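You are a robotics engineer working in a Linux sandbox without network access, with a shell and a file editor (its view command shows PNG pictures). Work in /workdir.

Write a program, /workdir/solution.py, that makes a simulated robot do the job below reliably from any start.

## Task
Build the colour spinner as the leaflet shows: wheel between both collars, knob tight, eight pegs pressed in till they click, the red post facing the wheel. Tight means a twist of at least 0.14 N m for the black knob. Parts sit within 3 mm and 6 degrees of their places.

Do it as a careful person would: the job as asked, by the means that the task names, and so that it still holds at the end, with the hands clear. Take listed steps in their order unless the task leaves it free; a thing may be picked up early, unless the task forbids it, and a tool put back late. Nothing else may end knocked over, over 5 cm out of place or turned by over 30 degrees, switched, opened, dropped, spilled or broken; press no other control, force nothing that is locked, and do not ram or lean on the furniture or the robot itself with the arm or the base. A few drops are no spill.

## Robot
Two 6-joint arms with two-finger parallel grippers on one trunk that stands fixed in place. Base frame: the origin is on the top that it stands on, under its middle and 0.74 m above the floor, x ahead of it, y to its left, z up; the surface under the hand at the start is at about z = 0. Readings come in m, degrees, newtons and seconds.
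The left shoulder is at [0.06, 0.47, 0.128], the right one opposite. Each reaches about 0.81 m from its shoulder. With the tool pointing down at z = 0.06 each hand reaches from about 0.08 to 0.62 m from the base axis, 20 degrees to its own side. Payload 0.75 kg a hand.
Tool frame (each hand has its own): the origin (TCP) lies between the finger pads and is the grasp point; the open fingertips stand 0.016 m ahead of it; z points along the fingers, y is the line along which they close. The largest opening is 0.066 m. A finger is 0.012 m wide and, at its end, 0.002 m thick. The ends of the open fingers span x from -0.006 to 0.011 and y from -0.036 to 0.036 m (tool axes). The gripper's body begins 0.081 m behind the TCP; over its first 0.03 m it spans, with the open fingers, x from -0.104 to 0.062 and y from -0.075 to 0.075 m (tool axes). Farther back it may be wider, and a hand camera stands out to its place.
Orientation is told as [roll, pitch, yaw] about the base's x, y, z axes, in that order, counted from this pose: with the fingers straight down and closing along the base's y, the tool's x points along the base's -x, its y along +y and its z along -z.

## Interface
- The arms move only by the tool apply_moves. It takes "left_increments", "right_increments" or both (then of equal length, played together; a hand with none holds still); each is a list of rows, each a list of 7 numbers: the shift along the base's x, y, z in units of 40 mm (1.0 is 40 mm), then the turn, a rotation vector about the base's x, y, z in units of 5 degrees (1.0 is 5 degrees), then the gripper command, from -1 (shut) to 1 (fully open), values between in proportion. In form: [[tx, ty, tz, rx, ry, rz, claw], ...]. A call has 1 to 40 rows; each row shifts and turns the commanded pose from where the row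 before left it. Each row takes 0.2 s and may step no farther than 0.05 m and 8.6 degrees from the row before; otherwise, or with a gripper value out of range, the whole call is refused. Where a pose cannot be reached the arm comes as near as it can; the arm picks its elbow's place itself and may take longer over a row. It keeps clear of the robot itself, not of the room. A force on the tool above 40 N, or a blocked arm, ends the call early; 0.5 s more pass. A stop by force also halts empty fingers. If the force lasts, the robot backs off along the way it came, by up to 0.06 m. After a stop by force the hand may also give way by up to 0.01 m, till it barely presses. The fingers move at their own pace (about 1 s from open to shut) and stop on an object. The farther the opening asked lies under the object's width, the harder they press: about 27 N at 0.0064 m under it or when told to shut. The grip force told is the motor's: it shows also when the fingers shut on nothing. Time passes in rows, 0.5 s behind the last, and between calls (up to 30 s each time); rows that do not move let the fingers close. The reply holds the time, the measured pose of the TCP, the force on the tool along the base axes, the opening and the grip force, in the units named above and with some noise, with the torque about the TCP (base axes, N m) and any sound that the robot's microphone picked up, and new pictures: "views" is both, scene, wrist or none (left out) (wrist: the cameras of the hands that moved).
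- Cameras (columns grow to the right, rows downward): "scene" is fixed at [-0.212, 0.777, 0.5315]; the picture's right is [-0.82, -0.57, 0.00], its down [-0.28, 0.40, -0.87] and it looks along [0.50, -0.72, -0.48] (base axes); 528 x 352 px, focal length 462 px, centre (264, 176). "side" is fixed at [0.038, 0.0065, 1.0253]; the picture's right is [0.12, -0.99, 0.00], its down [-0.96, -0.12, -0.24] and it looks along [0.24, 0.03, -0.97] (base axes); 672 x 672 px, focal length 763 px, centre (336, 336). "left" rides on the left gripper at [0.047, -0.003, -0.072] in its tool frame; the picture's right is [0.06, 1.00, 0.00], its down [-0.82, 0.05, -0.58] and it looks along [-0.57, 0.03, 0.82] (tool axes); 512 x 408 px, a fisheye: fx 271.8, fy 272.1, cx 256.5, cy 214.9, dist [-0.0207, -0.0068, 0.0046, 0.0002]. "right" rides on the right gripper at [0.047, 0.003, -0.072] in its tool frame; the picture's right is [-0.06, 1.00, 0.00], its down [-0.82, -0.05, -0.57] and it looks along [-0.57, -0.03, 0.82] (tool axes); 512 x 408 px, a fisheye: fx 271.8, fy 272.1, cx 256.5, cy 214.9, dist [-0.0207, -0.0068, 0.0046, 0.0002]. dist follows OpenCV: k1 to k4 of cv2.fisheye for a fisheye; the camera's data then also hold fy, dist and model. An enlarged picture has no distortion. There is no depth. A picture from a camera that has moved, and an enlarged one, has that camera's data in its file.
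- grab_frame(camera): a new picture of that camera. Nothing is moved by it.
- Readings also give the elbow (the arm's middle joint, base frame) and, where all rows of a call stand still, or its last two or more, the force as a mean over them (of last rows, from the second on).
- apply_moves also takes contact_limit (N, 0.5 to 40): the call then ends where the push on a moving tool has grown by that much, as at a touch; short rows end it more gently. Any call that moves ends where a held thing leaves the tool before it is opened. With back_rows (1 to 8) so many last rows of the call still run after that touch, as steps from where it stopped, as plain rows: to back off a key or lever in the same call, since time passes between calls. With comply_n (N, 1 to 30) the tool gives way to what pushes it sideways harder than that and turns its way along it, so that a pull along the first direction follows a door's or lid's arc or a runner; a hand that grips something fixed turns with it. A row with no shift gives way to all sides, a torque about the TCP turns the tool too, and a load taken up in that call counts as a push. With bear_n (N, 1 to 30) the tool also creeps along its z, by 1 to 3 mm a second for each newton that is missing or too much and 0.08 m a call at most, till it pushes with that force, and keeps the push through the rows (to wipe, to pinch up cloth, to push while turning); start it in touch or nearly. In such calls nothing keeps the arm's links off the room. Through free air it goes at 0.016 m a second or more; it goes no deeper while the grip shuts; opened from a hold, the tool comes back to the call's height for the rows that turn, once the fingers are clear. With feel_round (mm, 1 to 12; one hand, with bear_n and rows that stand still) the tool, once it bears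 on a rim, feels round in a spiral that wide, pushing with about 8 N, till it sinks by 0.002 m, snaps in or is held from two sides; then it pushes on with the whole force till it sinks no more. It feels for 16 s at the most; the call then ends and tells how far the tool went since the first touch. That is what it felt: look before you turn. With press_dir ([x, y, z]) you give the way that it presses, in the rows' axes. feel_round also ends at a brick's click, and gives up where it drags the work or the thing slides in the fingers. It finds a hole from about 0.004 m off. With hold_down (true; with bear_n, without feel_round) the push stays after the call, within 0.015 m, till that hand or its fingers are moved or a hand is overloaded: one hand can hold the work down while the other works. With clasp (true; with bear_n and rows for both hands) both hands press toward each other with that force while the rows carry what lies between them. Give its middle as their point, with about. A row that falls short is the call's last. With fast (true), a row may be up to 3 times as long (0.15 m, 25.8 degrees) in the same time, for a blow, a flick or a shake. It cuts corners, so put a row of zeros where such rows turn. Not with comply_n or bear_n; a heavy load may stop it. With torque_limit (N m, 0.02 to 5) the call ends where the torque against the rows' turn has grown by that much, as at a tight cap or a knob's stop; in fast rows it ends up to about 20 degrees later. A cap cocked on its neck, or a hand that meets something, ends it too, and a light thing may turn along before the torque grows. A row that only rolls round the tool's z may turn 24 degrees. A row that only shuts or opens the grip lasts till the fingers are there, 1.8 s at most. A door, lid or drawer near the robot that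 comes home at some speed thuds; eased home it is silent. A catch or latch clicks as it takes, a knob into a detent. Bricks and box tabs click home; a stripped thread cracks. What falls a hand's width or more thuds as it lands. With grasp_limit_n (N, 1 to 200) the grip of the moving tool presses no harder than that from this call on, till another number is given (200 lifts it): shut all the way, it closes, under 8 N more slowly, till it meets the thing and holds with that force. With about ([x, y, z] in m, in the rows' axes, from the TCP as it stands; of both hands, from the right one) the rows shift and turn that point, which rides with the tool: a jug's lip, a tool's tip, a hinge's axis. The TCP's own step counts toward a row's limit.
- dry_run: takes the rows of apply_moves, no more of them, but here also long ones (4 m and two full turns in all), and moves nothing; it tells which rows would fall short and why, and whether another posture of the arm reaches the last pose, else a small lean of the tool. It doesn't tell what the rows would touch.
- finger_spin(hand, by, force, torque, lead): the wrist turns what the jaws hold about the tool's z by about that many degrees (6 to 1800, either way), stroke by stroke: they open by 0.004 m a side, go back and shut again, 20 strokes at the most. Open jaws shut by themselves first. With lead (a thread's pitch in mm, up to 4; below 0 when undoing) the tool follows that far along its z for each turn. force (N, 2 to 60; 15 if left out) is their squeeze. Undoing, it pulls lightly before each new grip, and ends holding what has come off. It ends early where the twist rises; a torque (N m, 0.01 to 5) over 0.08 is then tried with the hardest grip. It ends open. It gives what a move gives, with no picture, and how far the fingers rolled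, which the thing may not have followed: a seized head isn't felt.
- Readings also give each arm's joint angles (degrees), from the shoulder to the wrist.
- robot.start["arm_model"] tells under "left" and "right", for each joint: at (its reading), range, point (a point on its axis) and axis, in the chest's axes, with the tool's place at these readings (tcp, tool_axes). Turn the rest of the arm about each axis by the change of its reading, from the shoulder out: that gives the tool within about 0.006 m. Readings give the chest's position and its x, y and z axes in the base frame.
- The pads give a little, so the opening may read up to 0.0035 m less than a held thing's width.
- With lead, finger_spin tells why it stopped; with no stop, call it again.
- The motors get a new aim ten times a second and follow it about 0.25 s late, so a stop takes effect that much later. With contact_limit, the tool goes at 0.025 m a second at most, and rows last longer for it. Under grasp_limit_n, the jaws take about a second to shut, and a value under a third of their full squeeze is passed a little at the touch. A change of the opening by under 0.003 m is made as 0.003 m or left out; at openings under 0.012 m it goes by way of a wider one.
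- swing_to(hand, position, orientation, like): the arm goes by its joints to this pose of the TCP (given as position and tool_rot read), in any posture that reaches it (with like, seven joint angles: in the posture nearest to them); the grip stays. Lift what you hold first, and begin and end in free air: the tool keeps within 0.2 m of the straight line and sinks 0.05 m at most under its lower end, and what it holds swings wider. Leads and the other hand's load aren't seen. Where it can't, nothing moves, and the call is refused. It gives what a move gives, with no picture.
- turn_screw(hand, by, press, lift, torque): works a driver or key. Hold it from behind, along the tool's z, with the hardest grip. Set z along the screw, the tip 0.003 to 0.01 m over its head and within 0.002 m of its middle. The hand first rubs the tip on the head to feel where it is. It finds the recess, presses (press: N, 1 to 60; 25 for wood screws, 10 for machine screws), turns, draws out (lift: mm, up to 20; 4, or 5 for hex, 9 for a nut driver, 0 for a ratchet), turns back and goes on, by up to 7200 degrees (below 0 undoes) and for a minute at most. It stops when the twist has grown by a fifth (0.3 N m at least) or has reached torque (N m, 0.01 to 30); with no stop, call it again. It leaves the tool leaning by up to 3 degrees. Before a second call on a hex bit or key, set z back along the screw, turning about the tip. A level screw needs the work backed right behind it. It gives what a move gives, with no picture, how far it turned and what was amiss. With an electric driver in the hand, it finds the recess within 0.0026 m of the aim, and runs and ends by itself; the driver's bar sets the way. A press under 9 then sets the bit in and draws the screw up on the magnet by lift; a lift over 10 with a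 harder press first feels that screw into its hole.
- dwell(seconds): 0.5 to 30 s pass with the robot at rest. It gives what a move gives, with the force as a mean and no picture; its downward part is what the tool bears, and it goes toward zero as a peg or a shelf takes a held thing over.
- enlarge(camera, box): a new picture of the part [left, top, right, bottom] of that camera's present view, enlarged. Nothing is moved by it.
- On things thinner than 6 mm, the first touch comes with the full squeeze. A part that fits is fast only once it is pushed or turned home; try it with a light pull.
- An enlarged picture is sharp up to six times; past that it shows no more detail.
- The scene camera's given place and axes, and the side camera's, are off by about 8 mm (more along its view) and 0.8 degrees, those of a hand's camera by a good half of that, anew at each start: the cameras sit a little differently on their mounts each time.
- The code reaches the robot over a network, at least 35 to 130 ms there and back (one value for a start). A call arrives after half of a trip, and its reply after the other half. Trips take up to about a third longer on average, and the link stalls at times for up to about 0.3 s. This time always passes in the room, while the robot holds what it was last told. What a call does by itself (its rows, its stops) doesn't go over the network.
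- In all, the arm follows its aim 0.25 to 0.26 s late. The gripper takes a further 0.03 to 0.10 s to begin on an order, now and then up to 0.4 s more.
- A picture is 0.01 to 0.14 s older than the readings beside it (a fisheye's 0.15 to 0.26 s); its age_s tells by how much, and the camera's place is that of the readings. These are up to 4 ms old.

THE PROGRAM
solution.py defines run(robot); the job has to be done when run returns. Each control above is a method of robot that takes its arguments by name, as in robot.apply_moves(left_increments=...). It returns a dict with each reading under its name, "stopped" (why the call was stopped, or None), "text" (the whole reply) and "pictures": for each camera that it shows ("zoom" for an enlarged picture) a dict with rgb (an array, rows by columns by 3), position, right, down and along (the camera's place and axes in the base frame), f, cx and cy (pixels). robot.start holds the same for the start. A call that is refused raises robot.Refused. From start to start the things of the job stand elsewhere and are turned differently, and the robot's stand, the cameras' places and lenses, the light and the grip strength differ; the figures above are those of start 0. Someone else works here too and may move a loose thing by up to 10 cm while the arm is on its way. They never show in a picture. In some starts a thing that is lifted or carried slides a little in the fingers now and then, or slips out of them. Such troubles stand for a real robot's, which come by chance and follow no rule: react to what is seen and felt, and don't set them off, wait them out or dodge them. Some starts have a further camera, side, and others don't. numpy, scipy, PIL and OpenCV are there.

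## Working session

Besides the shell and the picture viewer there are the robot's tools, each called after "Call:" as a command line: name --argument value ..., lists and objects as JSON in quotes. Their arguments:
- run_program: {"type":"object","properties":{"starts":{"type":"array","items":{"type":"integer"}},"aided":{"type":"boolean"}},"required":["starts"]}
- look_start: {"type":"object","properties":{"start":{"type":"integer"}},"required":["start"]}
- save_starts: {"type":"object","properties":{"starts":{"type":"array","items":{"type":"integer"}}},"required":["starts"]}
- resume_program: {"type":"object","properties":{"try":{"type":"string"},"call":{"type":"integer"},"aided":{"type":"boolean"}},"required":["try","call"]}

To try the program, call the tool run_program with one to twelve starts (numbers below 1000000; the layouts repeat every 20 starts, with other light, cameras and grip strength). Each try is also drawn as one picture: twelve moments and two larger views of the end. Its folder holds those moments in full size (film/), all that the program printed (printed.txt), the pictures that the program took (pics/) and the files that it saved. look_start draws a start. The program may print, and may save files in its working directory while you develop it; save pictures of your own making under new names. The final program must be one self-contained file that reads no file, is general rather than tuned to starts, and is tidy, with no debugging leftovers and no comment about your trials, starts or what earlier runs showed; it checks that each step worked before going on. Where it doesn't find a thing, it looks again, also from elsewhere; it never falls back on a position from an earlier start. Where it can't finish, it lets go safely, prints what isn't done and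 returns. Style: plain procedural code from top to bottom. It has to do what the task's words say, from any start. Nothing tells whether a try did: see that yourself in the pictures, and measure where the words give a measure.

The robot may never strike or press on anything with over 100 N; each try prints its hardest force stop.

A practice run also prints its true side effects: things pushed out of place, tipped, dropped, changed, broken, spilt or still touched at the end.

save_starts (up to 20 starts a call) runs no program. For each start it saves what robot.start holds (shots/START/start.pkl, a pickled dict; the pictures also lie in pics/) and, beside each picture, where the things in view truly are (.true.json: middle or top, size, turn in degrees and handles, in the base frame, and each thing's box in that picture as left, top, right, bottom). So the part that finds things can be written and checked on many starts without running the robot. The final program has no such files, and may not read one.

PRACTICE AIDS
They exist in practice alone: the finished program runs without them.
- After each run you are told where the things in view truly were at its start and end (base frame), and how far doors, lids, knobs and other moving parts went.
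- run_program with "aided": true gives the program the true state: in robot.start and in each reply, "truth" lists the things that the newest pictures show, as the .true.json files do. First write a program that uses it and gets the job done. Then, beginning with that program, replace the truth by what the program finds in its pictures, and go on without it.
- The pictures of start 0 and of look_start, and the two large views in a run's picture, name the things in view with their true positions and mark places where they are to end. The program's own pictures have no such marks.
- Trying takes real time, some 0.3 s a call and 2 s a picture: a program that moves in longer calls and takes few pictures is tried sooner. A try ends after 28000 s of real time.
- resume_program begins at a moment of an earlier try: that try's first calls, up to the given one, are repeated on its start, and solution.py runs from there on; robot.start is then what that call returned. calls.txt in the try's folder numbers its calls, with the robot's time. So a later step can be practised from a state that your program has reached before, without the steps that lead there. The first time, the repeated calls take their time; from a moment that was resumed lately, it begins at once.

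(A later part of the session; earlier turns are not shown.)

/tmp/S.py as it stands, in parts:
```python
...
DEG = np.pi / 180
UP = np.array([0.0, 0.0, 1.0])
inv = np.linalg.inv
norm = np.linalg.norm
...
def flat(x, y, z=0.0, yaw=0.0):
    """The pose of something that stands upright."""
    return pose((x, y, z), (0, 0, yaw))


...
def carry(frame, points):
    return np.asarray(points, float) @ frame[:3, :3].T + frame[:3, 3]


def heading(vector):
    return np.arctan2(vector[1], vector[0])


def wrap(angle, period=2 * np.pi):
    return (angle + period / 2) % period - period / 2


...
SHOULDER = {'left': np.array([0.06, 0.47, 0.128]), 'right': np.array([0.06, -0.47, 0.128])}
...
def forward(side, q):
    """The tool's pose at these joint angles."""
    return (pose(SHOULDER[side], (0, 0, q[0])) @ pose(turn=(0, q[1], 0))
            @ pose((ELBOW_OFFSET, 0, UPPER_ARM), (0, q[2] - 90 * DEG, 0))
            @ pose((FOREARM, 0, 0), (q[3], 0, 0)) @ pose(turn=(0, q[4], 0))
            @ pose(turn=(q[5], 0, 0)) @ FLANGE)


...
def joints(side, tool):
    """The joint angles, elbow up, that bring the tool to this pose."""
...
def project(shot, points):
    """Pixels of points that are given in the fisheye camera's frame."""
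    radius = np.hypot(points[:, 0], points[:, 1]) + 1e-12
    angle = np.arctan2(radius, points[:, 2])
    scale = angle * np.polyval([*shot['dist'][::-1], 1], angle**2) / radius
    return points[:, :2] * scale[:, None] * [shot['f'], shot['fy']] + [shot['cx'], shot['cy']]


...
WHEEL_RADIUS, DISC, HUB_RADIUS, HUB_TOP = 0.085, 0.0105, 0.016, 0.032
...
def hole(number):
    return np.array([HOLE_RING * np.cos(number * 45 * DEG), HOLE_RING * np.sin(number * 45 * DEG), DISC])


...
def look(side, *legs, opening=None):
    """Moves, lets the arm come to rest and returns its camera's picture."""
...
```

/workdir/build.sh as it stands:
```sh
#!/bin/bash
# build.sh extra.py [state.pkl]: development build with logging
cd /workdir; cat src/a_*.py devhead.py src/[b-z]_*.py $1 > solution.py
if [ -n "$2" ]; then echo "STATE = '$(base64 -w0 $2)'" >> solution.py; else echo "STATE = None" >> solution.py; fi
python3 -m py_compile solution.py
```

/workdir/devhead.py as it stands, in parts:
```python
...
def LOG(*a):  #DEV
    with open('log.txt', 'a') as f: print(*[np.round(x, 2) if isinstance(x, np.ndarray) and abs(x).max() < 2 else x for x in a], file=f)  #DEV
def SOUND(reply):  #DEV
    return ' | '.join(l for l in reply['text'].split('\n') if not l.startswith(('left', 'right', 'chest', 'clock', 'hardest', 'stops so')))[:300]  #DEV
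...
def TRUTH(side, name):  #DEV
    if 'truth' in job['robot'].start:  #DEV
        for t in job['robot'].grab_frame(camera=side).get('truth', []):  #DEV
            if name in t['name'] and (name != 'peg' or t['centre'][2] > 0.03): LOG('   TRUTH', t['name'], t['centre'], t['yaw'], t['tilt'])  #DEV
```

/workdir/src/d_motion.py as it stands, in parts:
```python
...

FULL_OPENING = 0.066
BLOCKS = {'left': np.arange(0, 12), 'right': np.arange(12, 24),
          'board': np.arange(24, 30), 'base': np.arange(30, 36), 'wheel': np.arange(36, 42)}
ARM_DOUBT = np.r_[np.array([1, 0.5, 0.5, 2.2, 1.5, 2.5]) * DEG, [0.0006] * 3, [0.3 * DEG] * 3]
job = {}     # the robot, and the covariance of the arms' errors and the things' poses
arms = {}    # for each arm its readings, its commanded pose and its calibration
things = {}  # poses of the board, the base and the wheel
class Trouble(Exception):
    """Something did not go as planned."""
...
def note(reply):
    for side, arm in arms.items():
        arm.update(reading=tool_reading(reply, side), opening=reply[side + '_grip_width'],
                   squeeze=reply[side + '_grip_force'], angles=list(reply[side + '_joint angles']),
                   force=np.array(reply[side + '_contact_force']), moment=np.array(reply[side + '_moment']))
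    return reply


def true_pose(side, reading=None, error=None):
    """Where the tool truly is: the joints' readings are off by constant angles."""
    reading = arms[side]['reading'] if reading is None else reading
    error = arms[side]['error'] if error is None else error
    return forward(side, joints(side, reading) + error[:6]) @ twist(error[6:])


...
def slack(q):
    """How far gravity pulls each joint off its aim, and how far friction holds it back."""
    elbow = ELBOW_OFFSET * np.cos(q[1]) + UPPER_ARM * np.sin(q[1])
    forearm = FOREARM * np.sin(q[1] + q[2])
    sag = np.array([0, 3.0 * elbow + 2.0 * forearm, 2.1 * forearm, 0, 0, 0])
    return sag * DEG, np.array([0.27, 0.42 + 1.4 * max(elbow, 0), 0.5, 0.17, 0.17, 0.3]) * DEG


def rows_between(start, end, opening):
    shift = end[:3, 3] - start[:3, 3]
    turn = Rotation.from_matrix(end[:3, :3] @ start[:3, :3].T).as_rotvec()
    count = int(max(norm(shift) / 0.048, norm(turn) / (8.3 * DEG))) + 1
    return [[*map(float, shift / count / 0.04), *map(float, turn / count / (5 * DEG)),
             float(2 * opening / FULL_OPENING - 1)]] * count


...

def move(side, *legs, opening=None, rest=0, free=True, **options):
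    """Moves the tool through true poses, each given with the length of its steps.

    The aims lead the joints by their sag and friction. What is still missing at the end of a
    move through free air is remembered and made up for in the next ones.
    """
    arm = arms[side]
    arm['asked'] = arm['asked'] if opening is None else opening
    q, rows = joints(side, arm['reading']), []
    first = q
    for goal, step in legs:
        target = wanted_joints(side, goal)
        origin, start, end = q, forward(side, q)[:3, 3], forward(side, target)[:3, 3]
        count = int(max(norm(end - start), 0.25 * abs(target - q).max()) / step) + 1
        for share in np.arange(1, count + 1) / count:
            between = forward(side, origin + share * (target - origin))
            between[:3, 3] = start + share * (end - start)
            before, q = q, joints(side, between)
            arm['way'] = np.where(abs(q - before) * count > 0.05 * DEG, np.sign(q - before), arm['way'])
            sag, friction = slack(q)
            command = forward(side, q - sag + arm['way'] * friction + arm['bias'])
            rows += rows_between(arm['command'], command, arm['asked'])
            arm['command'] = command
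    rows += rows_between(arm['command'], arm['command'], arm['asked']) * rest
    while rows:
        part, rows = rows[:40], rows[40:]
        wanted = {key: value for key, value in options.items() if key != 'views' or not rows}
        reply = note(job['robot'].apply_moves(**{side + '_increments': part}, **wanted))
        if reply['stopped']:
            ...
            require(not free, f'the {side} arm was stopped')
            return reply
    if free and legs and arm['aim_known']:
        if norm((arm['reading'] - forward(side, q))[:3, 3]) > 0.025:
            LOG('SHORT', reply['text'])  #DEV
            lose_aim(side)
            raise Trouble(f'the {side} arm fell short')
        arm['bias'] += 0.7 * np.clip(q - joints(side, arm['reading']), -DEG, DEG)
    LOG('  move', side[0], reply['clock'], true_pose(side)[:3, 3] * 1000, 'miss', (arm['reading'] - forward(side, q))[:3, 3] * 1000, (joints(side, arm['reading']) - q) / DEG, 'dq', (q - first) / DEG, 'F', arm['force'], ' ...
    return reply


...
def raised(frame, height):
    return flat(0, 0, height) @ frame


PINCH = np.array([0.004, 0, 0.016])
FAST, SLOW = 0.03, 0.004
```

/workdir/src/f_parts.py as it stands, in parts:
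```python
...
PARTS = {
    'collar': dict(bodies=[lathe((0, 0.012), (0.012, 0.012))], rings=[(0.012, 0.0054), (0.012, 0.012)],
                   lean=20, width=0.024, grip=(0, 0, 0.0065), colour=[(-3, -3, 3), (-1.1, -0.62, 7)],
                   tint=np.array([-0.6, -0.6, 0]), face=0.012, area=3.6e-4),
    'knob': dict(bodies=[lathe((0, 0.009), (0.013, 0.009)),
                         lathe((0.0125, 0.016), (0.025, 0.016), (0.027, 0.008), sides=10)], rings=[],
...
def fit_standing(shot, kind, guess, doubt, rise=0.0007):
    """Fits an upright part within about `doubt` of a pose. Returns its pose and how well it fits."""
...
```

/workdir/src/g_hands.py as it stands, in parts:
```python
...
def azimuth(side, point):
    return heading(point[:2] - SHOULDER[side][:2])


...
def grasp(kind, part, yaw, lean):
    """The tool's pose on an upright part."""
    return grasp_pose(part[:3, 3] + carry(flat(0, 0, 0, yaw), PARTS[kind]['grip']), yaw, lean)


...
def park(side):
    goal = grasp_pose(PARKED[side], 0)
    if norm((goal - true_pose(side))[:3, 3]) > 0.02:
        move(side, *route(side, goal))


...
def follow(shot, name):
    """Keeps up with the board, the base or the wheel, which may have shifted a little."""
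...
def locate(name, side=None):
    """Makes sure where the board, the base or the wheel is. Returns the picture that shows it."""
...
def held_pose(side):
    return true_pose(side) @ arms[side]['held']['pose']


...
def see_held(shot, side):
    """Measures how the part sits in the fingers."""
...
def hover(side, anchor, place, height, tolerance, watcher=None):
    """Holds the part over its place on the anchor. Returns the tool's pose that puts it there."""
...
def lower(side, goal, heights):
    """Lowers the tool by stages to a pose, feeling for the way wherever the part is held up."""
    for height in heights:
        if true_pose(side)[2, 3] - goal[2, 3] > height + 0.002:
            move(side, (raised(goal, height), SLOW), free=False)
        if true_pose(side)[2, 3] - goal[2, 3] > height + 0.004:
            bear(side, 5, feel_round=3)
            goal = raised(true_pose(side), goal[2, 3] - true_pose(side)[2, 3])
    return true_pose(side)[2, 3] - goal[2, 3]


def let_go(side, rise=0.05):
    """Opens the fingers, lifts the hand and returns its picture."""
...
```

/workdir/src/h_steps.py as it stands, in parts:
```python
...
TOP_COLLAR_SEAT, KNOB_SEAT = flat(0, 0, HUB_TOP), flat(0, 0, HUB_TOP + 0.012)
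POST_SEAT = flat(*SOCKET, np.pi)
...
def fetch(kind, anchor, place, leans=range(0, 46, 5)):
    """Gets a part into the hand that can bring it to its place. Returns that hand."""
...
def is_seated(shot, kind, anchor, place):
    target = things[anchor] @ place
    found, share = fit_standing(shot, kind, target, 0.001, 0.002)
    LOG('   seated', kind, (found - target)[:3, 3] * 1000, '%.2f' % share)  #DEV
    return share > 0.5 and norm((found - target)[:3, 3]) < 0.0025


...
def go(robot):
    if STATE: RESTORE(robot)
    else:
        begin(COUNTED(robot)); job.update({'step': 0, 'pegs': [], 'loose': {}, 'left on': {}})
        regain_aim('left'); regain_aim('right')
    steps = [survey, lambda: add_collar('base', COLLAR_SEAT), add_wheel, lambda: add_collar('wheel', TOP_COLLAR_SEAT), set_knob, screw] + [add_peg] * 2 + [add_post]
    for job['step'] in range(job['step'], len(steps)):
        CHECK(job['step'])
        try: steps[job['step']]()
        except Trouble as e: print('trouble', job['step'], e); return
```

View /workdir/runs/013_start9/film.png

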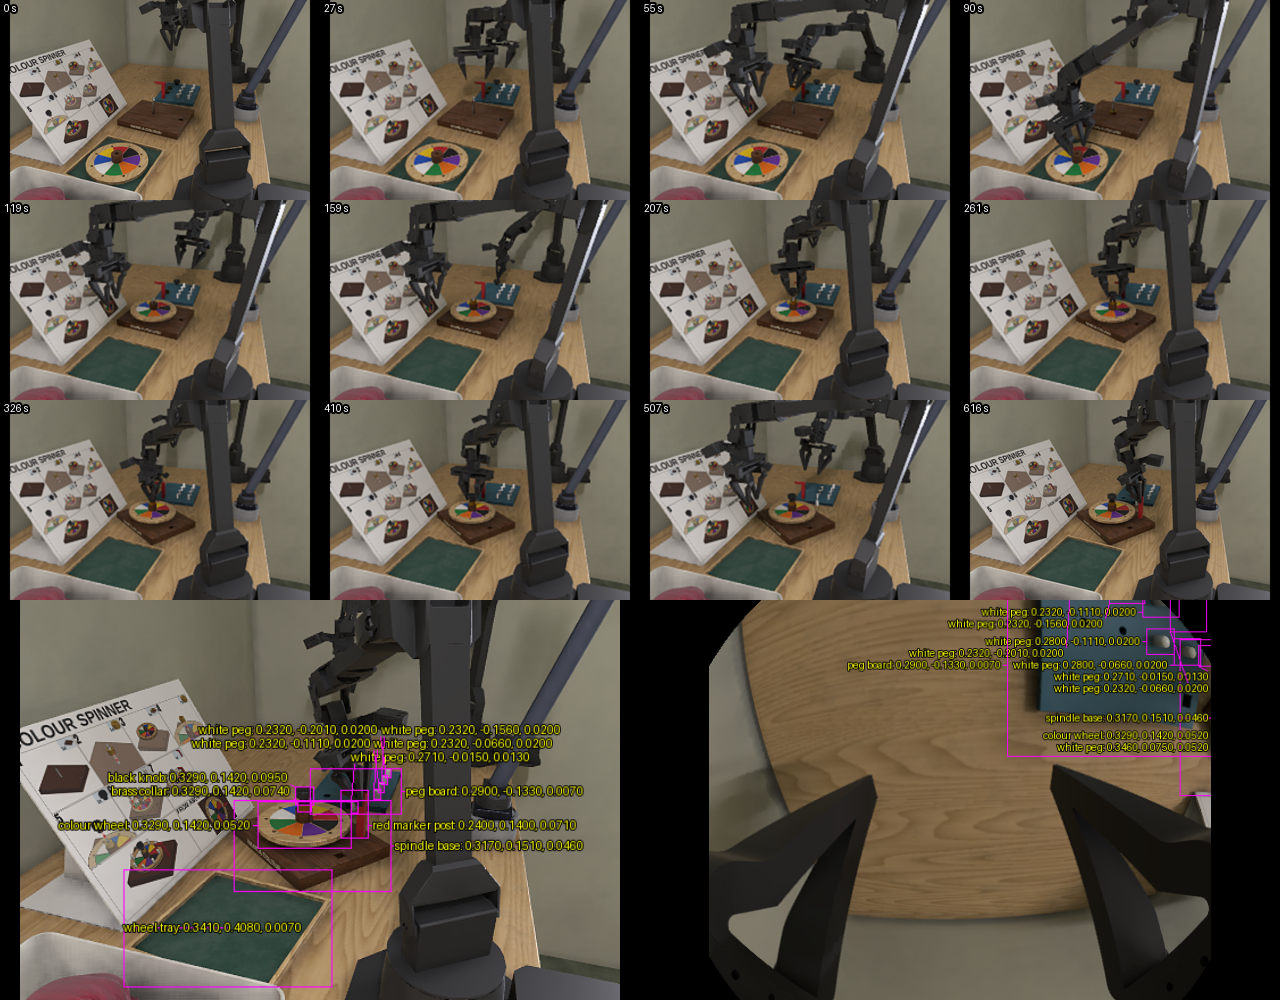

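```bash
cd /workdir; python3 - <<'E'
import re
p='src/d_motion.py'; s=open(p).read()
s=s.replace('''def rows_between(''','''def give(side, q, force):
    """How far the joints' aims have to lead for the fingertips to press down with this force."""
    heights = [carry(forward(side, q + step), PINCH)[2] for step in np.vstack([np.zeros(6), 1e-5 * np.eye(6)])]
    return -force * (heights[1:] - heights[0]) / 1e-5 / STIFFNESS


def rows_between(''')
s=s.replace("def move(side, *legs, opening=None, rest=0, free=True, **options):","def move(side, *legs, opening=None, rest=0, push=None, **options):")
s=s.replace("    q, rows = joints(side, arm['reading']), []\n","    q, rows, free = joints(side, arm['reading']), [], push is None\n")
s=s.replace("q - sag + arm['way'] * friction + arm['bias'])","q - sag + arm['way'] * friction + arm['bias'] + give(side, q, push or 0))")
s=s.replace("FULL_OPENING = 0.066\n","FULL_OPENING = 0.066\nSTIFFNESS = np.array([43, 265, 227, 10.6, 37.1, 10.4])  # of the joints, in N m per radian\n")
s=s.replace("'M', arm['moment'],","'M', arm['moment'] * 100, 'lead', (joints(side, arm['command']) - joints(side, arm['reading']) + slack(q)[0]) / DEG,")
open(p,'w').write(s)
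for p in ('src/g_hands.py','src/h_steps.py'):
    s=open(p).read().replace('free=False','push=0'); open(p,'w').write(s)
E
cat > x5.py <<'E'
def screw():
    side = 'left' if arms['left']['held'] else 'right'; arm = arms[side]
    z = held_pose(side)[2, 3] - 0.001
    def at(yaw, z): return grasp('knob', flat(*things['wheel'][:2, 3], z), azimuth(side, things['wheel'][:3, 3]) + yaw * DEG, 0)
    yaw = heading(true_pose(side)[:, 1]) / DEG - 90 - azimuth(side, things['wheel'][:3, 3]) / DEG
    TRUTH(side, 'base')
    for k in range(13):
        move(side, (at(yaw, z), 0.03), push=4 if k == 0 else 10, rest=2)
        for a in np.arange(yaw - 48, -150, -48):
            r = move(side, (at(a, z), 0.03), push=4 if k == 0 else 10, torque_limit=0.15)
            if r['stopped']: break
        if r['stopped']: break
        move(side, (at(a, z), 0.03), push=0, rest=2)
        move(side, opening=0.042, rest=3); arm['held'] = None
        yaw = 144; z = max(z - 0.0008, 0.0805)
        shot = look(side, (at(0, z), 0.035)); follow(shot, 'wheel'); f = fit_standing(shot, 'knob', flat(*things['wheel'][:2, 3], z), 0.001, 0.002); LOG('knob', f[0][:3, 3] * 1000, f[1]); TRUTH(side, ('knob', 'base'))
        move(side, (at(yaw, z), 0.035)); move(side, opening=0, rest=3)
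    move(side, rest=3); TRUTH(side, ('knob', 'base'))
    yaw = heading(true_pose(side)[:, 1]) / DEG - 90 - azimuth(side, things['wheel'][:3, 3]) / DEG
    for a in range(0, 31, 3):
        r = move(side, (at(yaw - a, z), 0.03), push=10, rest=3); LOG('twist', a, arm['angles'][-1], r[side + '_moment'], SOUND(r))
        if a % 6 == 0: TRUTH(side, ('knob', 'base'))
        if r[side + '_moment'][2] > 0.4: break
    yaw = heading(true_pose(side)[:, 1]) / DEG - 90 - azimuth(side, things['wheel'][:3, 3]) / DEG
    move(side, (at(yaw, z), 0.03), push=0, rest=2); TRUTH(side, ('knob', 'base'))
    shot = let_go(side); follow(shot, 'wheel'); follow(shot, 'base')
    is_seated(shot, 'knob', 'wheel', KNOB_SEAT)

PARTS['peg']['grip'] = (0, 0, 0.005)
def add_peg():
    locate('wheel', 'right')
    k = min(set(range(8)) - set(job['pegs']), key=lambda k: norm(carry(things['wheel'], hole(k)) - SHOULDER['right'])); place = flat(*hole(k))
    side = fetch('peg', 'wheel', place)
    goal = hover(side, 'wheel', place, 0.014, 0.0006)
    move(side, (raised(goal, 0.0045), SLOW), push=0); LOG('PEG', 0, held_pose(side)[:3, 3] * 1000)
    for force in (3, 6, 9, 12, 15, 18, 21):
        r = move(side, (raised(goal, 0.003), SLOW), push=force, rest=3); LOG('PEG', force, held_pose(side)[:3, 3] * 1000, r[side + '_mean force'], SOUND(r))
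        if 'snap' in r['text']: break
    TRUTH(side, 'peg')
    move(side, (goal, SLOW), push=0, rest=2)
    job['pegs'].append(k)
    shot = let_go(side); follow(shot, 'wheel'); is_seated(shot, 'peg', 'wheel', place); TRUTH(side, 'peg')

def add_post():
    locate('base', 'left')
    side = fetch('post', 'base', POST_SEAT)
    goal = hover(side, 'base', POST_SEAT, 0.017, 0.0006)
    lower(side, goal, [0.004, 0])
    for force in (3, 6, 10, 15): move(side, (goal, SLOW), push=force, rest=3); LOG('POST', force, held_pose(side)[:3, 3] * 1000); TRUTH(side, 'post')
    move(side, (true_pose(side), SLOW), push=0, rest=2)
    shot = let_go(side); TRUTH(side, 'post'); follow(shot, 'base'); is_seated(shot, 'post', 'base', POST_SEAT); park(side)
E
sed -i "s/if name in t\['name'\] and/if any(n in t['name'] for n in ([name] if isinstance(name, str) else name)) and/" devhead.py
sed -i 's/\[add_peg\] \* 2/[add_peg] * 3/' src/h_steps.py
ls runs/013_start9/state*; ./build.sh x5.py runs/013_start9/state079.pkl; sed -n 75,82p runs/013_start9/calls.txt | cut -c1-150
```

```text
runs/013_start9/state002.pkl
runs/013_start9/state011.pkl
runs/013_start9/state026.pkl
runs/013_start9/state040.pkl
runs/013_start9/state052.pkl
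runs/013_start9/state079.pkl
runs/013_start9/state180.pkl
runs/013_start9/state202.pkl
runs/013_start9/state221.pkl
75 215.3 s apply_moves
76 216.1 s apply_moves
77 216.8 s apply_moves
78 218.0 s apply_moves
79 218.1 s grab_frame
80 221.2 s apply_moves
81 223.4 s apply_moves
82 225.5 s apply_moves
```

Call:
resume_program --try "013_start9" --call 79 --aided true

```text
start 9: the program ran to its end; ended at 682 s after 223 calls; force stops 0; side effects: none; picture: runs/014_start9/film.png
truly, at the start (base frame, m): spindle base middle [0.312, 0.131, 0.046], turned 173.0 degrees; brass collar middle [0.34, -0.103, 0.02], turned -90.0 degrees; colour wheel middle [0.341, 0.408, 0.022], turned -96.0 degrees; brass collar middle [0.34, -0.157, 0.02], turned -90.0 degrees; red marker post middle [0.358, -0.046, 0.045], turned -180.0 degrees; black knob middle [0.321, -0.224, 0.028], turned -63.0 degrees; white peg middle [0.28, -0.065, 0.02], turned -90.0 degrees; white peg middle [0.28, -0.11, 0.02], turned -90.0 degrees; white peg middle [0.28, -0.155, 0.02], turned -90.0 degrees; white peg middle [0.28, -0.2, 0.02], turned -90.0 degrees; white peg middle [0.232, -0.065, 0.02], turned -90.0 degrees; white peg middle [0.232, -0.11, 0.02], turned -90.0 degrees; white peg middle [0.232, -0.155, 0.02], turned -90.0 degrees; white peg middle [0.232, -0.2, 0.02], turned -90.0 degrees; peg board middle [0.29, -0.133, 0.007], turned -90.0 degrees; colour spinner leaflet middle [0.574, 0.249, 0.133], turned -91.0 degrees
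truly, at the end (base frame, m): spindle base middle [0.309, 0.143, 0.046], turned 171.0 degrees; brass collar middle [0.323, 0.141, 0.074], turned -139.0 degrees; colour wheel middle [0.323, 0.141, 0.052], turned -136.0 degrees; brass collar middle [0.323, 0.14, 0.03], turned -30.0 degrees; red marker post middle [0.234, 0.155, 0.049], turned 171.0 degrees; black knob middle [0.323, 0.14, 0.095], turned 26.0 degrees; white peg middle [0.28, -0.066, 0.02], turned -90.0 degrees; white peg middle [0.371, 0.091, 0.052], turned -44.0 degrees; white peg middle [0.274, 0.08, 0.052], turned 8.0 degrees; white peg middle [0.263, 0.02, 0.007], turned -144.0 degrees; white peg middle [0.232, -0.066, 0.02], turned -90.0 degrees; white peg middle [0.232, -0.111, 0.02], turned -90.0 degrees; white peg middle [0.232, -0.156, 0.02], turned -90.0 degrees; white peg middle [0.232, -0.201, 0.02], turned -90.0 degrees; wheel tray middle [0.341, 0.408, 0.007], turned -96.0 degrees; colour spinner leaflet middle [0.574, 0.249, 0.133], turned -91.0 degrees
```

```bash
cd /workdir; grep -nE "CHECK|BEAR|STOP|twist|^knob|TRUTH|seated|hover miss|PICK|PEG|POST" runs/014_start9/log.txt | cut -c1-200; cat runs/014_start9/printed.txt
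```

```text
1:CHECK 5 call 79
2:   TRUTH spindle base [0.313, 0.132, 0.046] 173.0 0
12:knob [330.9 126.   86.3] 0.5957446808510638
13:   TRUTH spindle base [0.313, 0.132, 0.046] 173.0 0
14:   TRUTH black knob [0.328, 0.13, 0.1] -115.0 0
29:knob [330.  128.2  85.4] 0.6363636363636364
30:   TRUTH spindle base [0.312, 0.134, 0.046] 173.0 0
31:   TRUTH black knob [0.327, 0.132, 0.099] -39.0 0
46:knob [329.7 128.1  84.9] 0.7142857142857143
47:   TRUTH spindle base [0.312, 0.134, 0.046] 173.0 0
48:   TRUTH black knob [0.327, 0.132, 0.099] 33.0 0
63:knob [328.1 131.7  84.2] 0.7441860465116279
64:   TRUTH spindle base [0.309, 0.137, 0.046] 173.0 0
65:   TRUTH black knob [0.324, 0.136, 0.098] 105.0 0
80:knob [327.7 132.   83.3] 0.7916666666666666
81:   TRUTH spindle base [0.309, 0.137, 0.046] 173.0 0
82:   TRUTH black knob [0.324, 0.136, 0.097] 177.0 0
97:knob [327.  133.8  82.5] 0.7073170731707317
98:   TRUTH spindle base [0.309, 0.139, 0.046] 174.0 0
99:   TRUTH black knob [0.324, 0.138, 0.096] -111.0 0
114:knob [327.  134.   81.9] 0.7083333333333334
115:   TRUTH spindle base [0.309, 0.139, 0.046] 174.0 0
116:   TRUTH black knob [0.324, 0.138, 0.095] -38.0 0
125:STOP stopped in row 8 (left hand): the torque grew by the amount asked; the commanded pose is now the measured one stopped in row 8 (left hand): the torque grew by the amount asked; the commanded 
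127:   TRUTH spindle base [0.309, 0.139, 0.046] 174.0 0
128:   TRUTH black knob [0.324, 0.138, 0.095] 39.0 0
130:twist 0 -137.7 [-0.33, -0.07, 0.03] 
131:   TRUTH spindle base [0.308, 0.142, 0.046] 174.0 0
132:   TRUTH black knob [0.323, 0.14, 0.095] 39.0 0
134:twist 3 -140.2 [-0.06, 0.07, 0.2] 
136:twist 6 -142.9 [-0.17, 0.02, 0.25] 
137:   TRUTH spindle base [0.309, 0.142, 0.046] 171.0 0
138:   TRUTH black knob [0.324, 0.14, 0.095] 34.0 0
140:twist 9 -146.1 [0.07, -0.12, 0.27] 
142:twist 12 -149.0 [0.17, -0.03, 0.3] 
143:   TRUTH spindle base [0.309, 0.142, 0.046] 171.0 0
144:   TRUTH black knob [0.323, 0.14, 0.095] 28.0 0
146:twist 15 -151.4 [0.28, -0.1, 0.7] 
148:   TRUTH spindle base [0.309, 0.143, 0.046] 171.0 0
149:   TRUTH black knob [0.323, 0.14, 0.095] 26.0 0
155:   seated knob [0.4 0.1 0.8] 0.79
156:CHECK 6 call 191
169:PICK peg right lean 20 yaw 5 end 64 0.89
188:   hover miss [ 0.2 -1.2  1. ]
193:   hover miss [-0.5 -0.9 -2.7]
198:   hover miss [-0.1  1.1  2.2]
203:   hover miss [ 1.1 -0.8  0.2]
208:   hover miss [-1.2  0.8  0.6]
213:   hover miss [ 0.3 -0.9 -0.5]
215:PEG 0 [325.2  68.1  53.3]
217:PEG 3 [325.4  68.4  52.7] [1.66, 0.84, 10.72] 
219:PEG 6 [324.8  68.4  52.7] [1.43, 2.5, 11.58] 
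221:PEG 9 [324.3  68.3  52.7] [-0.33, -1.51, 11.02] 
223:PEG 12 [322.1  67.1  52.5] [2.34, 4.94, 10.31] 
225:PEG 15 [321.7  66.9  52.1] [1.21, 2.47, 18.09] 
227:PEG 18 [321.5  66.6  51.8] [-1.44, -1.9, 18.86] 
229:PEG 21 [321.   64.5  47.9] [0.59, 3.91, 22.22] 
230:   TRUTH white peg [0.319, 0.07, 0.058] -32.0 9
236:   seated peg [-0.2  0.1  0.1] 0.00
237:CHECK 7 call 218
248:PICK peg right lean 20 yaw 10 end 69 0.90
267:   hover miss [-1.5 -1.2  2. ]
272:   hover miss [ 0.6 -0.2 -0.3]
274:PEG 0 [273.7  95.   52.1]
276:PEG 3 [273.9  94.8  52.1] [0.03, 0.9, 9.64] 
278:PEG 6 [274.4  93.9  52. ] [0.4, 4.22, 12.2] 
280:PEG 9 [274.9  93.2  51.9] [0.64, 3.37, 14.36] 
282:PEG 12 [275.5  91.5  51.5] [0.59, 2.27, 15.54] 
284:PEG 15 [275.8  91.2  51.4] [0.33, 2.15, 18.96] 
286:PEG 18 [276.4  90.3  51.4] [1.24, 2.84, 21.02] 
288:PEG 21 [276.4  89.1  49.7] [1.83, 3.95, 22.5] 
289:   TRUTH white peg [0.273, 0.094, 0.058] -29.0 5
295:   seated peg [-0.6 -0.  -0.5] 0.00
296:   TRUTH white peg [0.274, 0.08, 0.052] 8.0 91
297:CHECK 8 call 240
307:PICK peg right lean 30 yaw 13 end 60 0.84
326:   hover miss [-0.8 -0.8  1.4]
331:   hover miss [ 0.8 -0.2  0.3]
336:   hover miss [ 1.1 -0.1  0.1]
341:   hover miss [-0.3 -0.6  0.3]
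343:PEG 0 [374.5  86.   52.9]
345:PEG 3 [374.6  86.3  51.3] [0.16, 0.4, 6.03] 
347:PEG 6 [374.3  86.   50.6] [-2.18, -2.6, 7.44] 
349:PEG 9 [372.3  83.7  45.2] [0.5, 2.14, 10.65] heard: snap
350:   TRUTH white peg [0.37, 0.09, 0.05] -43.0 1
351:   TRUTH white peg [0.273, 0.081, 0.052] 8.0 93
357:   seated peg [-0.6  0.3  0.3] 0.75
358:   TRUTH white peg [0.371, 0.091, 0.052] -44.0 1
359:   TRUTH white peg [0.274, 0.08, 0.052] 8.0 91
360:CHECK 9 call 260
376:PICK post right lean 5 yaw -0 end 90 0.96
395:   hover miss [-0.9  0.7  0.8]
400:   hover miss [ 0.2 -0.9 -1.5]
405:   hover miss [ 0.6 -0.   0. ]
417:PICK post left lean 20 yaw -90 end 170 0.88
437:   hover miss [-1.1 -1.2 -0.3]
442:   hover miss [-0.1  0.1  0.9]
446:POST 3 [220.5 154.4  21.4]
447:   TRUTH red marker post [0.235, 0.155, 0.053] 170.0 1
449:POST 6 [220.5 154.4  20.8]
450:   TRUTH red marker post [0.235, 0.155, 0.052] 170.0 1
452:POST 10 [221.1 154.9  19.2]
453:   TRUTH red marker post [0.235, 0.155, 0.051] 170.0 0
455:POST 15 [224.8 154.8  18.2]
456:   TRUTH red marker post [0.236, 0.155, 0.049] 170.0 3
461:   TRUTH red marker post [0.234, 0.155, 0.049] 171.0 0
463:   seated post [ 0.5  0.9 -0.8] 0.60
```

```bash
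cd /workdir; sed -n '128,147p;205,217p;269,276p;338,349p' runs/014_start9/log.txt | cut -c1-270
```

```text
   TRUTH black knob [0.324, 0.138, 0.095] 39.0 0
  move l 426.1 [326.5 136.   99.5] miss [-1.   1.9 -1.9] [ 0.1  0.4 -0.2 -0.   0.9 -0.1] dq [ 0.  -0.2 -0.2  0.1  0.3  0. ] F [ -2.6   3.  -14.9] M [-33.  -7.   3.] lead [ 0.5  0.1 -0.7  0.1  0.2  0.5] w 0.0284 33.2 
twist 0 -137.7 [-0.33, -0.07, 0.03] 
   TRUTH spindle base [0.308, 0.142, 0.046] 174.0 0
   TRUTH black knob [0.323, 0.14, 0.095] 39.0 0
  move l 427.5 [327.2 135.7  99.1] miss [-0.3  1.7 -2.3] [ 0.2  0.4 -0.1 -0.1  0.5 -0.6] dq [-0.1 -0.4  0.2 -0.  -0.9  3.1] F [ 0.7 -2.  -8.8] M [-6.  7. 20.] lead [-0.1  0.1  0.2  0.2  0.2  1. ] w 0.0284 32.8 
twist 3 -140.2 [-0.06, 0.07, 0.2] 
  move l 428.8 [327.2 135.7  99.1] miss [-0.3  1.7 -2.3] [ 0.1  0.4 -0.1 -0.1  0.6 -0.9] dq [-0.2 -0.4  0.1  0.1 -0.5  3.6] F [-0.2 -0.9 -8.9] M [-17.   2.  25.] lead [-0.1  0.1  0.2  0.1  0.2  1.4] w 0.0284 32.4 
twist 6 -142.9 [-0.17, 0.02, 0.25] 
   TRUTH spindle base [0.309, 0.142, 0.046] 171.0 0
   TRUTH black knob [0.324, 0.14, 0.095] 34.0 0
  move l 430.2 [327.  135.9  99.1] miss [-0.5  1.9 -2.3] [ 0.2  0.4 -0.1 -0.1  0.7 -0.6] dq [-0.1 -0.4  0.1  0.  -0.5  3.9] F [ 1.1 -2.5 -9.8] M [  7. -12.  27.] lead [-0.1  0.1  0.2  0.3  0.1  1.1] w 0.0284 32.6 
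twist 9 -146.1 [0.07, -0.12, 0.27] 
  move l 431.6 [327.1 136.   99. ] miss [-0.5  1.9 -2.4] [ 0.2  0.4 -0.1 -0.1  0.6 -0.8] dq [-0.2 -0.4  0.1  0.1 -0.7  3.6] F [ 0.3 -1.9 -6.5] M [17. -3. 30.] lead [-0.1  0.1  0.2  0.3  0.1  1.3] w 0.0284 33.4 
twist 12 -149.0 [0.17, -0.03, 0.3] 
   TRUTH spindle base [0.309, 0.142, 0.046] 171.0 0
   TRUTH black knob [0.323, 0.14, 0.095] 28.0 0
  move l 433.0 [327.1 136.3  99. ] miss [-0.5  2.2 -2.4] [ 0.3  0.4 -0.  -0.4  0.6 -1.4] dq [-0.2 -0.4  0.1  0.1 -0.6  3.8] F [ 0.5 -2.4 -5.4] M [ 28. -10.  70.] lead [-0.3  0.1  0.1  0.5  0.2  1.9] w 0.0284 32.6 
twist 15 -151.4 [0.28, -0.1, 0.7] 
  move l 434.1 [327.  136.2  99. ] miss [-0.6  2.1 -2.4] [ 0.2  0.4 -0.1 -0.2  0.6  0.2] dq [-0.3 -0.4  0.   0.4 -0.6 -0.5] F [ -0.1  -0.6 -15.6] M [-22.   8. -10.] lead [-0.2 -0.8 -0.6  0.7  0.2 -0.3] w 0.0284 32.6 
SHOT 18 right
see wheel 0.90 79 [ 0.3 -0.  -0.1] [ 0.  -0.1  0. ] at [327.  136.7  35.3] -48.7 err [ 0.2  0.  -0.2 -2.2  0.9 -1.5]
   held peg 0.90 [-0.1  0.1  0.1] [ 0.  -0.2  0. ] in tool [ 4.8 -0.  19.2] world [321.1  68.4  60.3] [-0.1 -0.3]
   hover miss [-1.2  0.8  0.6]
  move r 483.0 [321.8  65.2  78.8] miss [ 0.5 -0.4 -0.6] [-0.1  0.3 -0.5  0.1  0.6  0.1] dq [-0.1  0.2 -0.3 -0.1  0.4  0.4] F [-0.4 -0.2  1. ] M [-5.  1.  0.] lead [-0.2  0.5  0.7  0.1 -0.4 -0. ] w 0.0115 33.3 
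SHOT 19 right
see wheel 0.92 80 [-0.1 -0.  -0. ] [-0.  -0.1 -0.1] at [326.9 136.8  35.3] -48.8 err [ 0.2  0.  -0.2 -2.2  0.9 -1.5]
   held peg 0.87 [-0.3  0.1  0.2] [ 0.3  0.3 -0. ] in tool [ 5.   0.1 18.9] world [322.5  66.8  59.3] [0.7 0.4]
   hover miss [ 0.3 -0.9 -0.5]
  move r 484.2 [324.1  66.4  72.7] miss [2.8 0.4 3. ] [-0.1 -0.1 -0.3 -0.4 -0.   0.3] dq [ 0.2  0.1  1.8 -0.5 -2.5  0.1] F [0.4 0.8 3.7] M [-5.  1.  3.] lead [ 0.4  0.7  0.8  0.2 -0.2  0.3] w 0.0115 32.8 
PEG 0 [325.2  68.1  53.3]
  move r 485.8 [324.4  66.6  72.1] miss [3.1 0.6 3.9] [-0.2 -0.3 -0.1 -0.2 -0.3 -0.2] dq [ 0.1  0.2  0.5  0.4 -0.2 -0.3] F [ 1.3  0.5 11. ] M [-3. -6. -5.] lead [0.5 1.2 0.9 0.2 0.5 0.2] w 0.0115 33.3 
PEG 3 [325.4  68.4  52.7] [1.66, 0.84, 10.72] 
SHOT 27 right
see wheel 0.68 50 [-0.1 -0.1  0.1] [ 0. -0.  0.] at [327.2 136.3  35.5] -50.2 err [ 0.2  0.  -0.2 -2.2  0.9 -1.5]
   held peg 0.77 [-0.1  0.1  0. ] [-0.   0.4 -0. ] in tool [ 5.  -0.1 18.7] world [274.5  91.8  59.3] [0.3 0.4]
   hover miss [ 0.6 -0.2 -0.3]
  move r 527.8 [272.9  93.   71.4] miss [-0.2  2.8  2.1] [ 0.2  0.1 -0.4 -0.1 -0.3  0.1] dq [ 0.1  0.1  1.8 -0.2 -2.3 -0. ] F [0.3 0.3 9. ] M [-6.  2. -3.] lead [ 0.3  0.6  0.8 -0.4  0.2  0.2] w 0.0115 32.4 
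PEG 0 [273.7  95.   52.1]
  move r 529.4 [273.   92.8  71.4] miss [-0.1  2.7  3.6] [ 0.2 -0.  -0.5 -0.3 -0.1 -0.1] dq [-0.2  0.   0.5  0.1  0.1 -0.1] F [0.8 0.5 9.6] M [10. -5. -3.] lead [-0.2  1.1  1.2 -0.1  0.7  0.5] w 0.0115 33.5 
PEG 3 [273.9  94.8  52.1] [0.03, 0.9, 9.64] 
SHOT 37 right
see wheel 0.76 61 [-0.2  0.1 -0.1] [0. 0. 0.] at [326.6 136.1  35.7] -46.9 err [ 0.2  0.  -0.2 -2.2  0.9 -1.5]
   held peg 0.76 [-0.2  0.   0.2] [ 0.  -0.2 -0. ] in tool [ 6.3 -0.  18.4] world [373.7  84.9  60.4] [-0.  -0.3]
   hover miss [-0.3 -0.6  0.3]
  move r 576.0 [372.4  83.   72. ] miss [0.4 0.5 2.2] [ 0.1 -0.2  0.  -0.5 -0.2  0.1] dq [ 0.   0.9  0.2 -0.1 -0.8 -0.1] F [-0.4  0.   2.7] M [ 0.  2. -1.] lead [-0.1  0.8  0.5 -0.2  0.   0.3] w 0.0115 33.1 
PEG 0 [374.5  86.   52.9]
  move r 577.4 [372.6  83.3  70.5] miss [0.5 0.7 2.2] [ 0.  -0.2  0.1 -0.1 -0.4  0. ] dq [-0.1  0.3  0.1  0.5 -0.  -0.1] F [0.7 0.5 6.1] M [-2.  1. -4.] lead [-0.   1.2  0.8 -0.2  0.6  0.4] w 0.0115 33.0 
PEG 3 [374.6  86.3  51.3] [0.16, 0.4, 6.03] 
  move r 578.7 [372.3  83.1  69.8] miss [0.2 0.6 1.5] [ 0.1  0.  -0.3 -0.2  0.3 -0.1] dq [-0.   0.2 -0.1  0.1  0.4 -0. ] F [-1.8 -2.9  8. ] M [11. -2. -1.] lead [-0.1  1.4  0.5 -0.2  0.8  0.6] w 0.0115 32.7 
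PEG 6 [374.3  86.   50.6] [-2.18, -2.6, 7.44] 
  move r 580.1 [370.5  81.   64.4] miss [-1.7 -1.5 -3.9] [ 0.1  0.2  0.2 -0.3  0.3  0.6] dq [-0.1 -0.   0.3  0.2 -0.3  0.1] F [ 0.8  2.3 11.1] M [5. 3. 4.] lead [-0.2  1.7  1.2 -0.1  0.9  0.4] w 0.0115 32.8 heard: snap
PEG 9 [372.3  83.7  45.2] [0.5, 2.14, 10.65] heard: snap
```

```bash
cd /workdir; cat > x6.py <<'E'
PARTS['peg']['grip'] = (0, 0, 0.005)
def turns_to(side, target):
    """The turns of the shoulder and of the two wrist joints that bring the held part to a point."""
    q, point = joints(side, arms[side]['reading']), arms[side]['held']['pose'][:3, 3]
    slopes = [(carry(forward(side, q + step), point) - carry(forward(side, q), point)) / 1e-5 for step in 1e-5 * np.eye(6)[[1, 3, 4]]]
    turns = np.zeros(6)
    turns[[1, 3, 4]] = np.linalg.solve(np.transpose(slopes), target - held_pose(side)[:3, 3])
    return turns

def nudge(side, turns, rows=2, rest=1):
    arm = arms[side]; aims = joints(side, arm['command'])
    way = np.where(abs(turns) > 0.02 * DEG, np.sign(turns), arm['way'])
    aims = aims + (way - arm['way']) * slack(aims)[1]; arm['way'] = way
    R = []
    for k in range(1, rows + 1):
        command = forward(side, aims + turns * k / rows); R += rows_between(arm['command'], command, arm['asked']); arm['command'] = command
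    before = joints(side, arm['reading'])
    r = note(job['robot'].apply_moves(**{side + '_increments': R + rows_between(command, command, arm['asked']) * rest}))
    LOG('  nudge', turns / DEG, 'got', (joints(side, arm['reading']) - before) / DEG, 'part', held_pose(side)[:3, 3] * 1000, 'F', arm['force'], SOUND(r))
    return r

def aim(side, target):
    for _ in range(6):
        turns = turns_to(side, target) * [0, 0, 0, 1, 1, 0]
        if norm(turns) * 0.2 < 0.0002: break
        nudge(side, turns)

def add_peg():
    if job['step'] > 6: raise Trouble('end')
    locate('wheel', 'right')
    k = min(range(8), key=lambda k: abs(wrap(heading(carry(things['wheel'], hole(k)) - things['wheel'][:3, 3]) + 95 * DEG))); place = flat(*hole(k))
    side = fetch('peg', 'wheel', place); arm = arms[side]
    goal = hover(side, 'wheel', place, 0.012, 0.002)
    for n, (a, b) in enumerate([(0, 0), (1, 0), (-1, 0), (0, 1), (0, -1), (2, 0), (-2, 0), (0, 2), (0, -2), (1, 1), (-1, -1), (1, -1), (-1, 1), (0, 0)]):
        for it in range(2):
            off = carry(flat(0, 0, 0, arm['held']['way']['end']), (a * 0.00075, b * 0.00075, 0.008))
            aim(side, (things['wheel'] @ place)[:3, 3] + off)
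            shot = look(side); follow(shot, 'wheel'); see_held(shot, side)
        target = (things['wheel'] @ place)[:3, 3] + off
        left = turns_to(side, target)
        if n in (0, 5):
            c = project(shot, carry(inv(shot['camera']), held_pose(side)[None, :3, 3]))[0]
            z = job['robot'].enlarge(camera=side, box=[int(c[0] - 45), int(c[1] - 45), int(c[0] + 45), int(c[1] + 45)]); pickle.dump((z['pictures'], shot['told'], arm['mount'], arm['reading'], arm['held'], things['wheel'] @ place, true_pose(side)), open('zoom%d.pkl' % n, 'wb'))
        start = held_pose(side)[2, 3]
        nudge(side, turns_to(side, target - 0.003 * UP) * [0, 1, 0, 0, 0, 0], rows=5)
        r = nudge(side, np.array([0, 0.2 * DEG, 0, 0, 0, 0]), rest=3)
        m = carry(flat(0, 0, 0, -arm['held']['way']['end']), held_pose(side)[:3, 3] - (things['wheel'] @ place)[:3, 3]) * 1000
        LOG('TRIAL', a * .75, b * .75, 'left', left[3:5] * 200, 'at', m, r[side + '_mean force'], SOUND(r)); TRUTH(side, 'peg')
        if 'snap' in r['text']: return
        nudge(side, np.array([0, (held_pose(side)[2, 3] - things['wheel'][2, 3] - DISC - 0.015) / 0.6, 0, 0, 0, 0]), rows=4)
        nudge(side, turns_to(side, target + 0.003 * UP) * [0, 1, 0, 0, 0, 0])
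E
./build.sh x6.py runs/014_start9/state191.pkl; ls runs/014_start9/state*; head -3 runs/014_start9/calls.txt; grep -n "^191 " runs/014_start9/calls.txt
```

```text
runs/014_start9/state079.pkl
runs/014_start9/state191.pkl
runs/014_start9/state218.pkl
runs/014_start9/state240.pkl
runs/014_start9/state260.pkl
1 0.8 s swing_to
2 1.6 s swing_to
3 3.6 s apply_moves
191:191 439.4 s swing_to
```

Call:
resume_program --try "014_start9" --call 191 --aided true

```text
start 9: the program ran to its end; ended at 773 s after 268 calls; force stops 0; side effects: spin peg is still touched; picture: runs/015_start9/film.png
truly, at the start (base frame, m): spindle base middle [0.312, 0.131, 0.046], turned 173.0 degrees; brass collar middle [0.34, -0.103, 0.02], turned -90.0 degrees; colour wheel middle [0.341, 0.408, 0.022], turned -96.0 degrees; brass collar middle [0.34, -0.157, 0.02], turned -90.0 degrees; red marker post middle [0.358, -0.046, 0.045], turned -180.0 degrees; black knob middle [0.321, -0.224, 0.028], turned -63.0 degrees; white peg middle [0.28, -0.065, 0.02], turned -90.0 degrees; white peg middle [0.28, -0.11, 0.02], turned -90.0 degrees; white peg middle [0.28, -0.155, 0.02], turned -90.0 degrees; white peg middle [0.28, -0.2, 0.02], turned -90.0 degrees; white peg middle [0.232, -0.065, 0.02], turned -90.0 degrees; white peg middle [0.232, -0.11, 0.02], turned -90.0 degrees; white peg middle [0.232, -0.155, 0.02], turned -90.0 degrees; white peg middle [0.232, -0.2, 0.02], turned -90.0 degrees; peg board middle [0.29, -0.133, 0.007], turned -90.0 degrees; colour spinner leaflet middle [0.574, 0.249, 0.133], turned -91.0 degrees
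truly, at the end (base frame, m): spindle base middle [0.309, 0.143, 0.046], turned 171.0 degrees; brass collar middle [0.323, 0.141, 0.074], turned -138.0 degrees; colour wheel middle [0.323, 0.14, 0.052], turned -143.0 degrees; red marker post middle [0.358, -0.046, 0.045], turned -180.0 degrees; black knob middle [0.323, 0.14, 0.095], turned 26.0 degrees; white peg middle [0.28, -0.066, 0.02], turned -90.0 degrees; white peg middle [0.28, -0.111, 0.02], turned -90.0 degrees; white peg middle [0.28, -0.156, 0.02], turned -90.0 degrees; white peg middle [0.316, 0.074, 0.063], turned -33.0 degrees; white peg middle [0.232, -0.066, 0.02], turned -90.0 degrees; white peg middle [0.232, -0.111, 0.02], turned -90.0 degrees; white peg middle [0.232, -0.156, 0.02], turned -90.0 degrees; white peg middle [0.232, -0.201, 0.02], turned -90.0 degrees; wheel tray middle [0.341, 0.408, 0.007], turned -96.0 degrees; peg board middle [0.29, -0.133, 0.007], turned -90.0 degrees; colour spinner leaflet middle [0.574, 0.249, 0.133], turned -91.0 degrees
trouble 7 end
```

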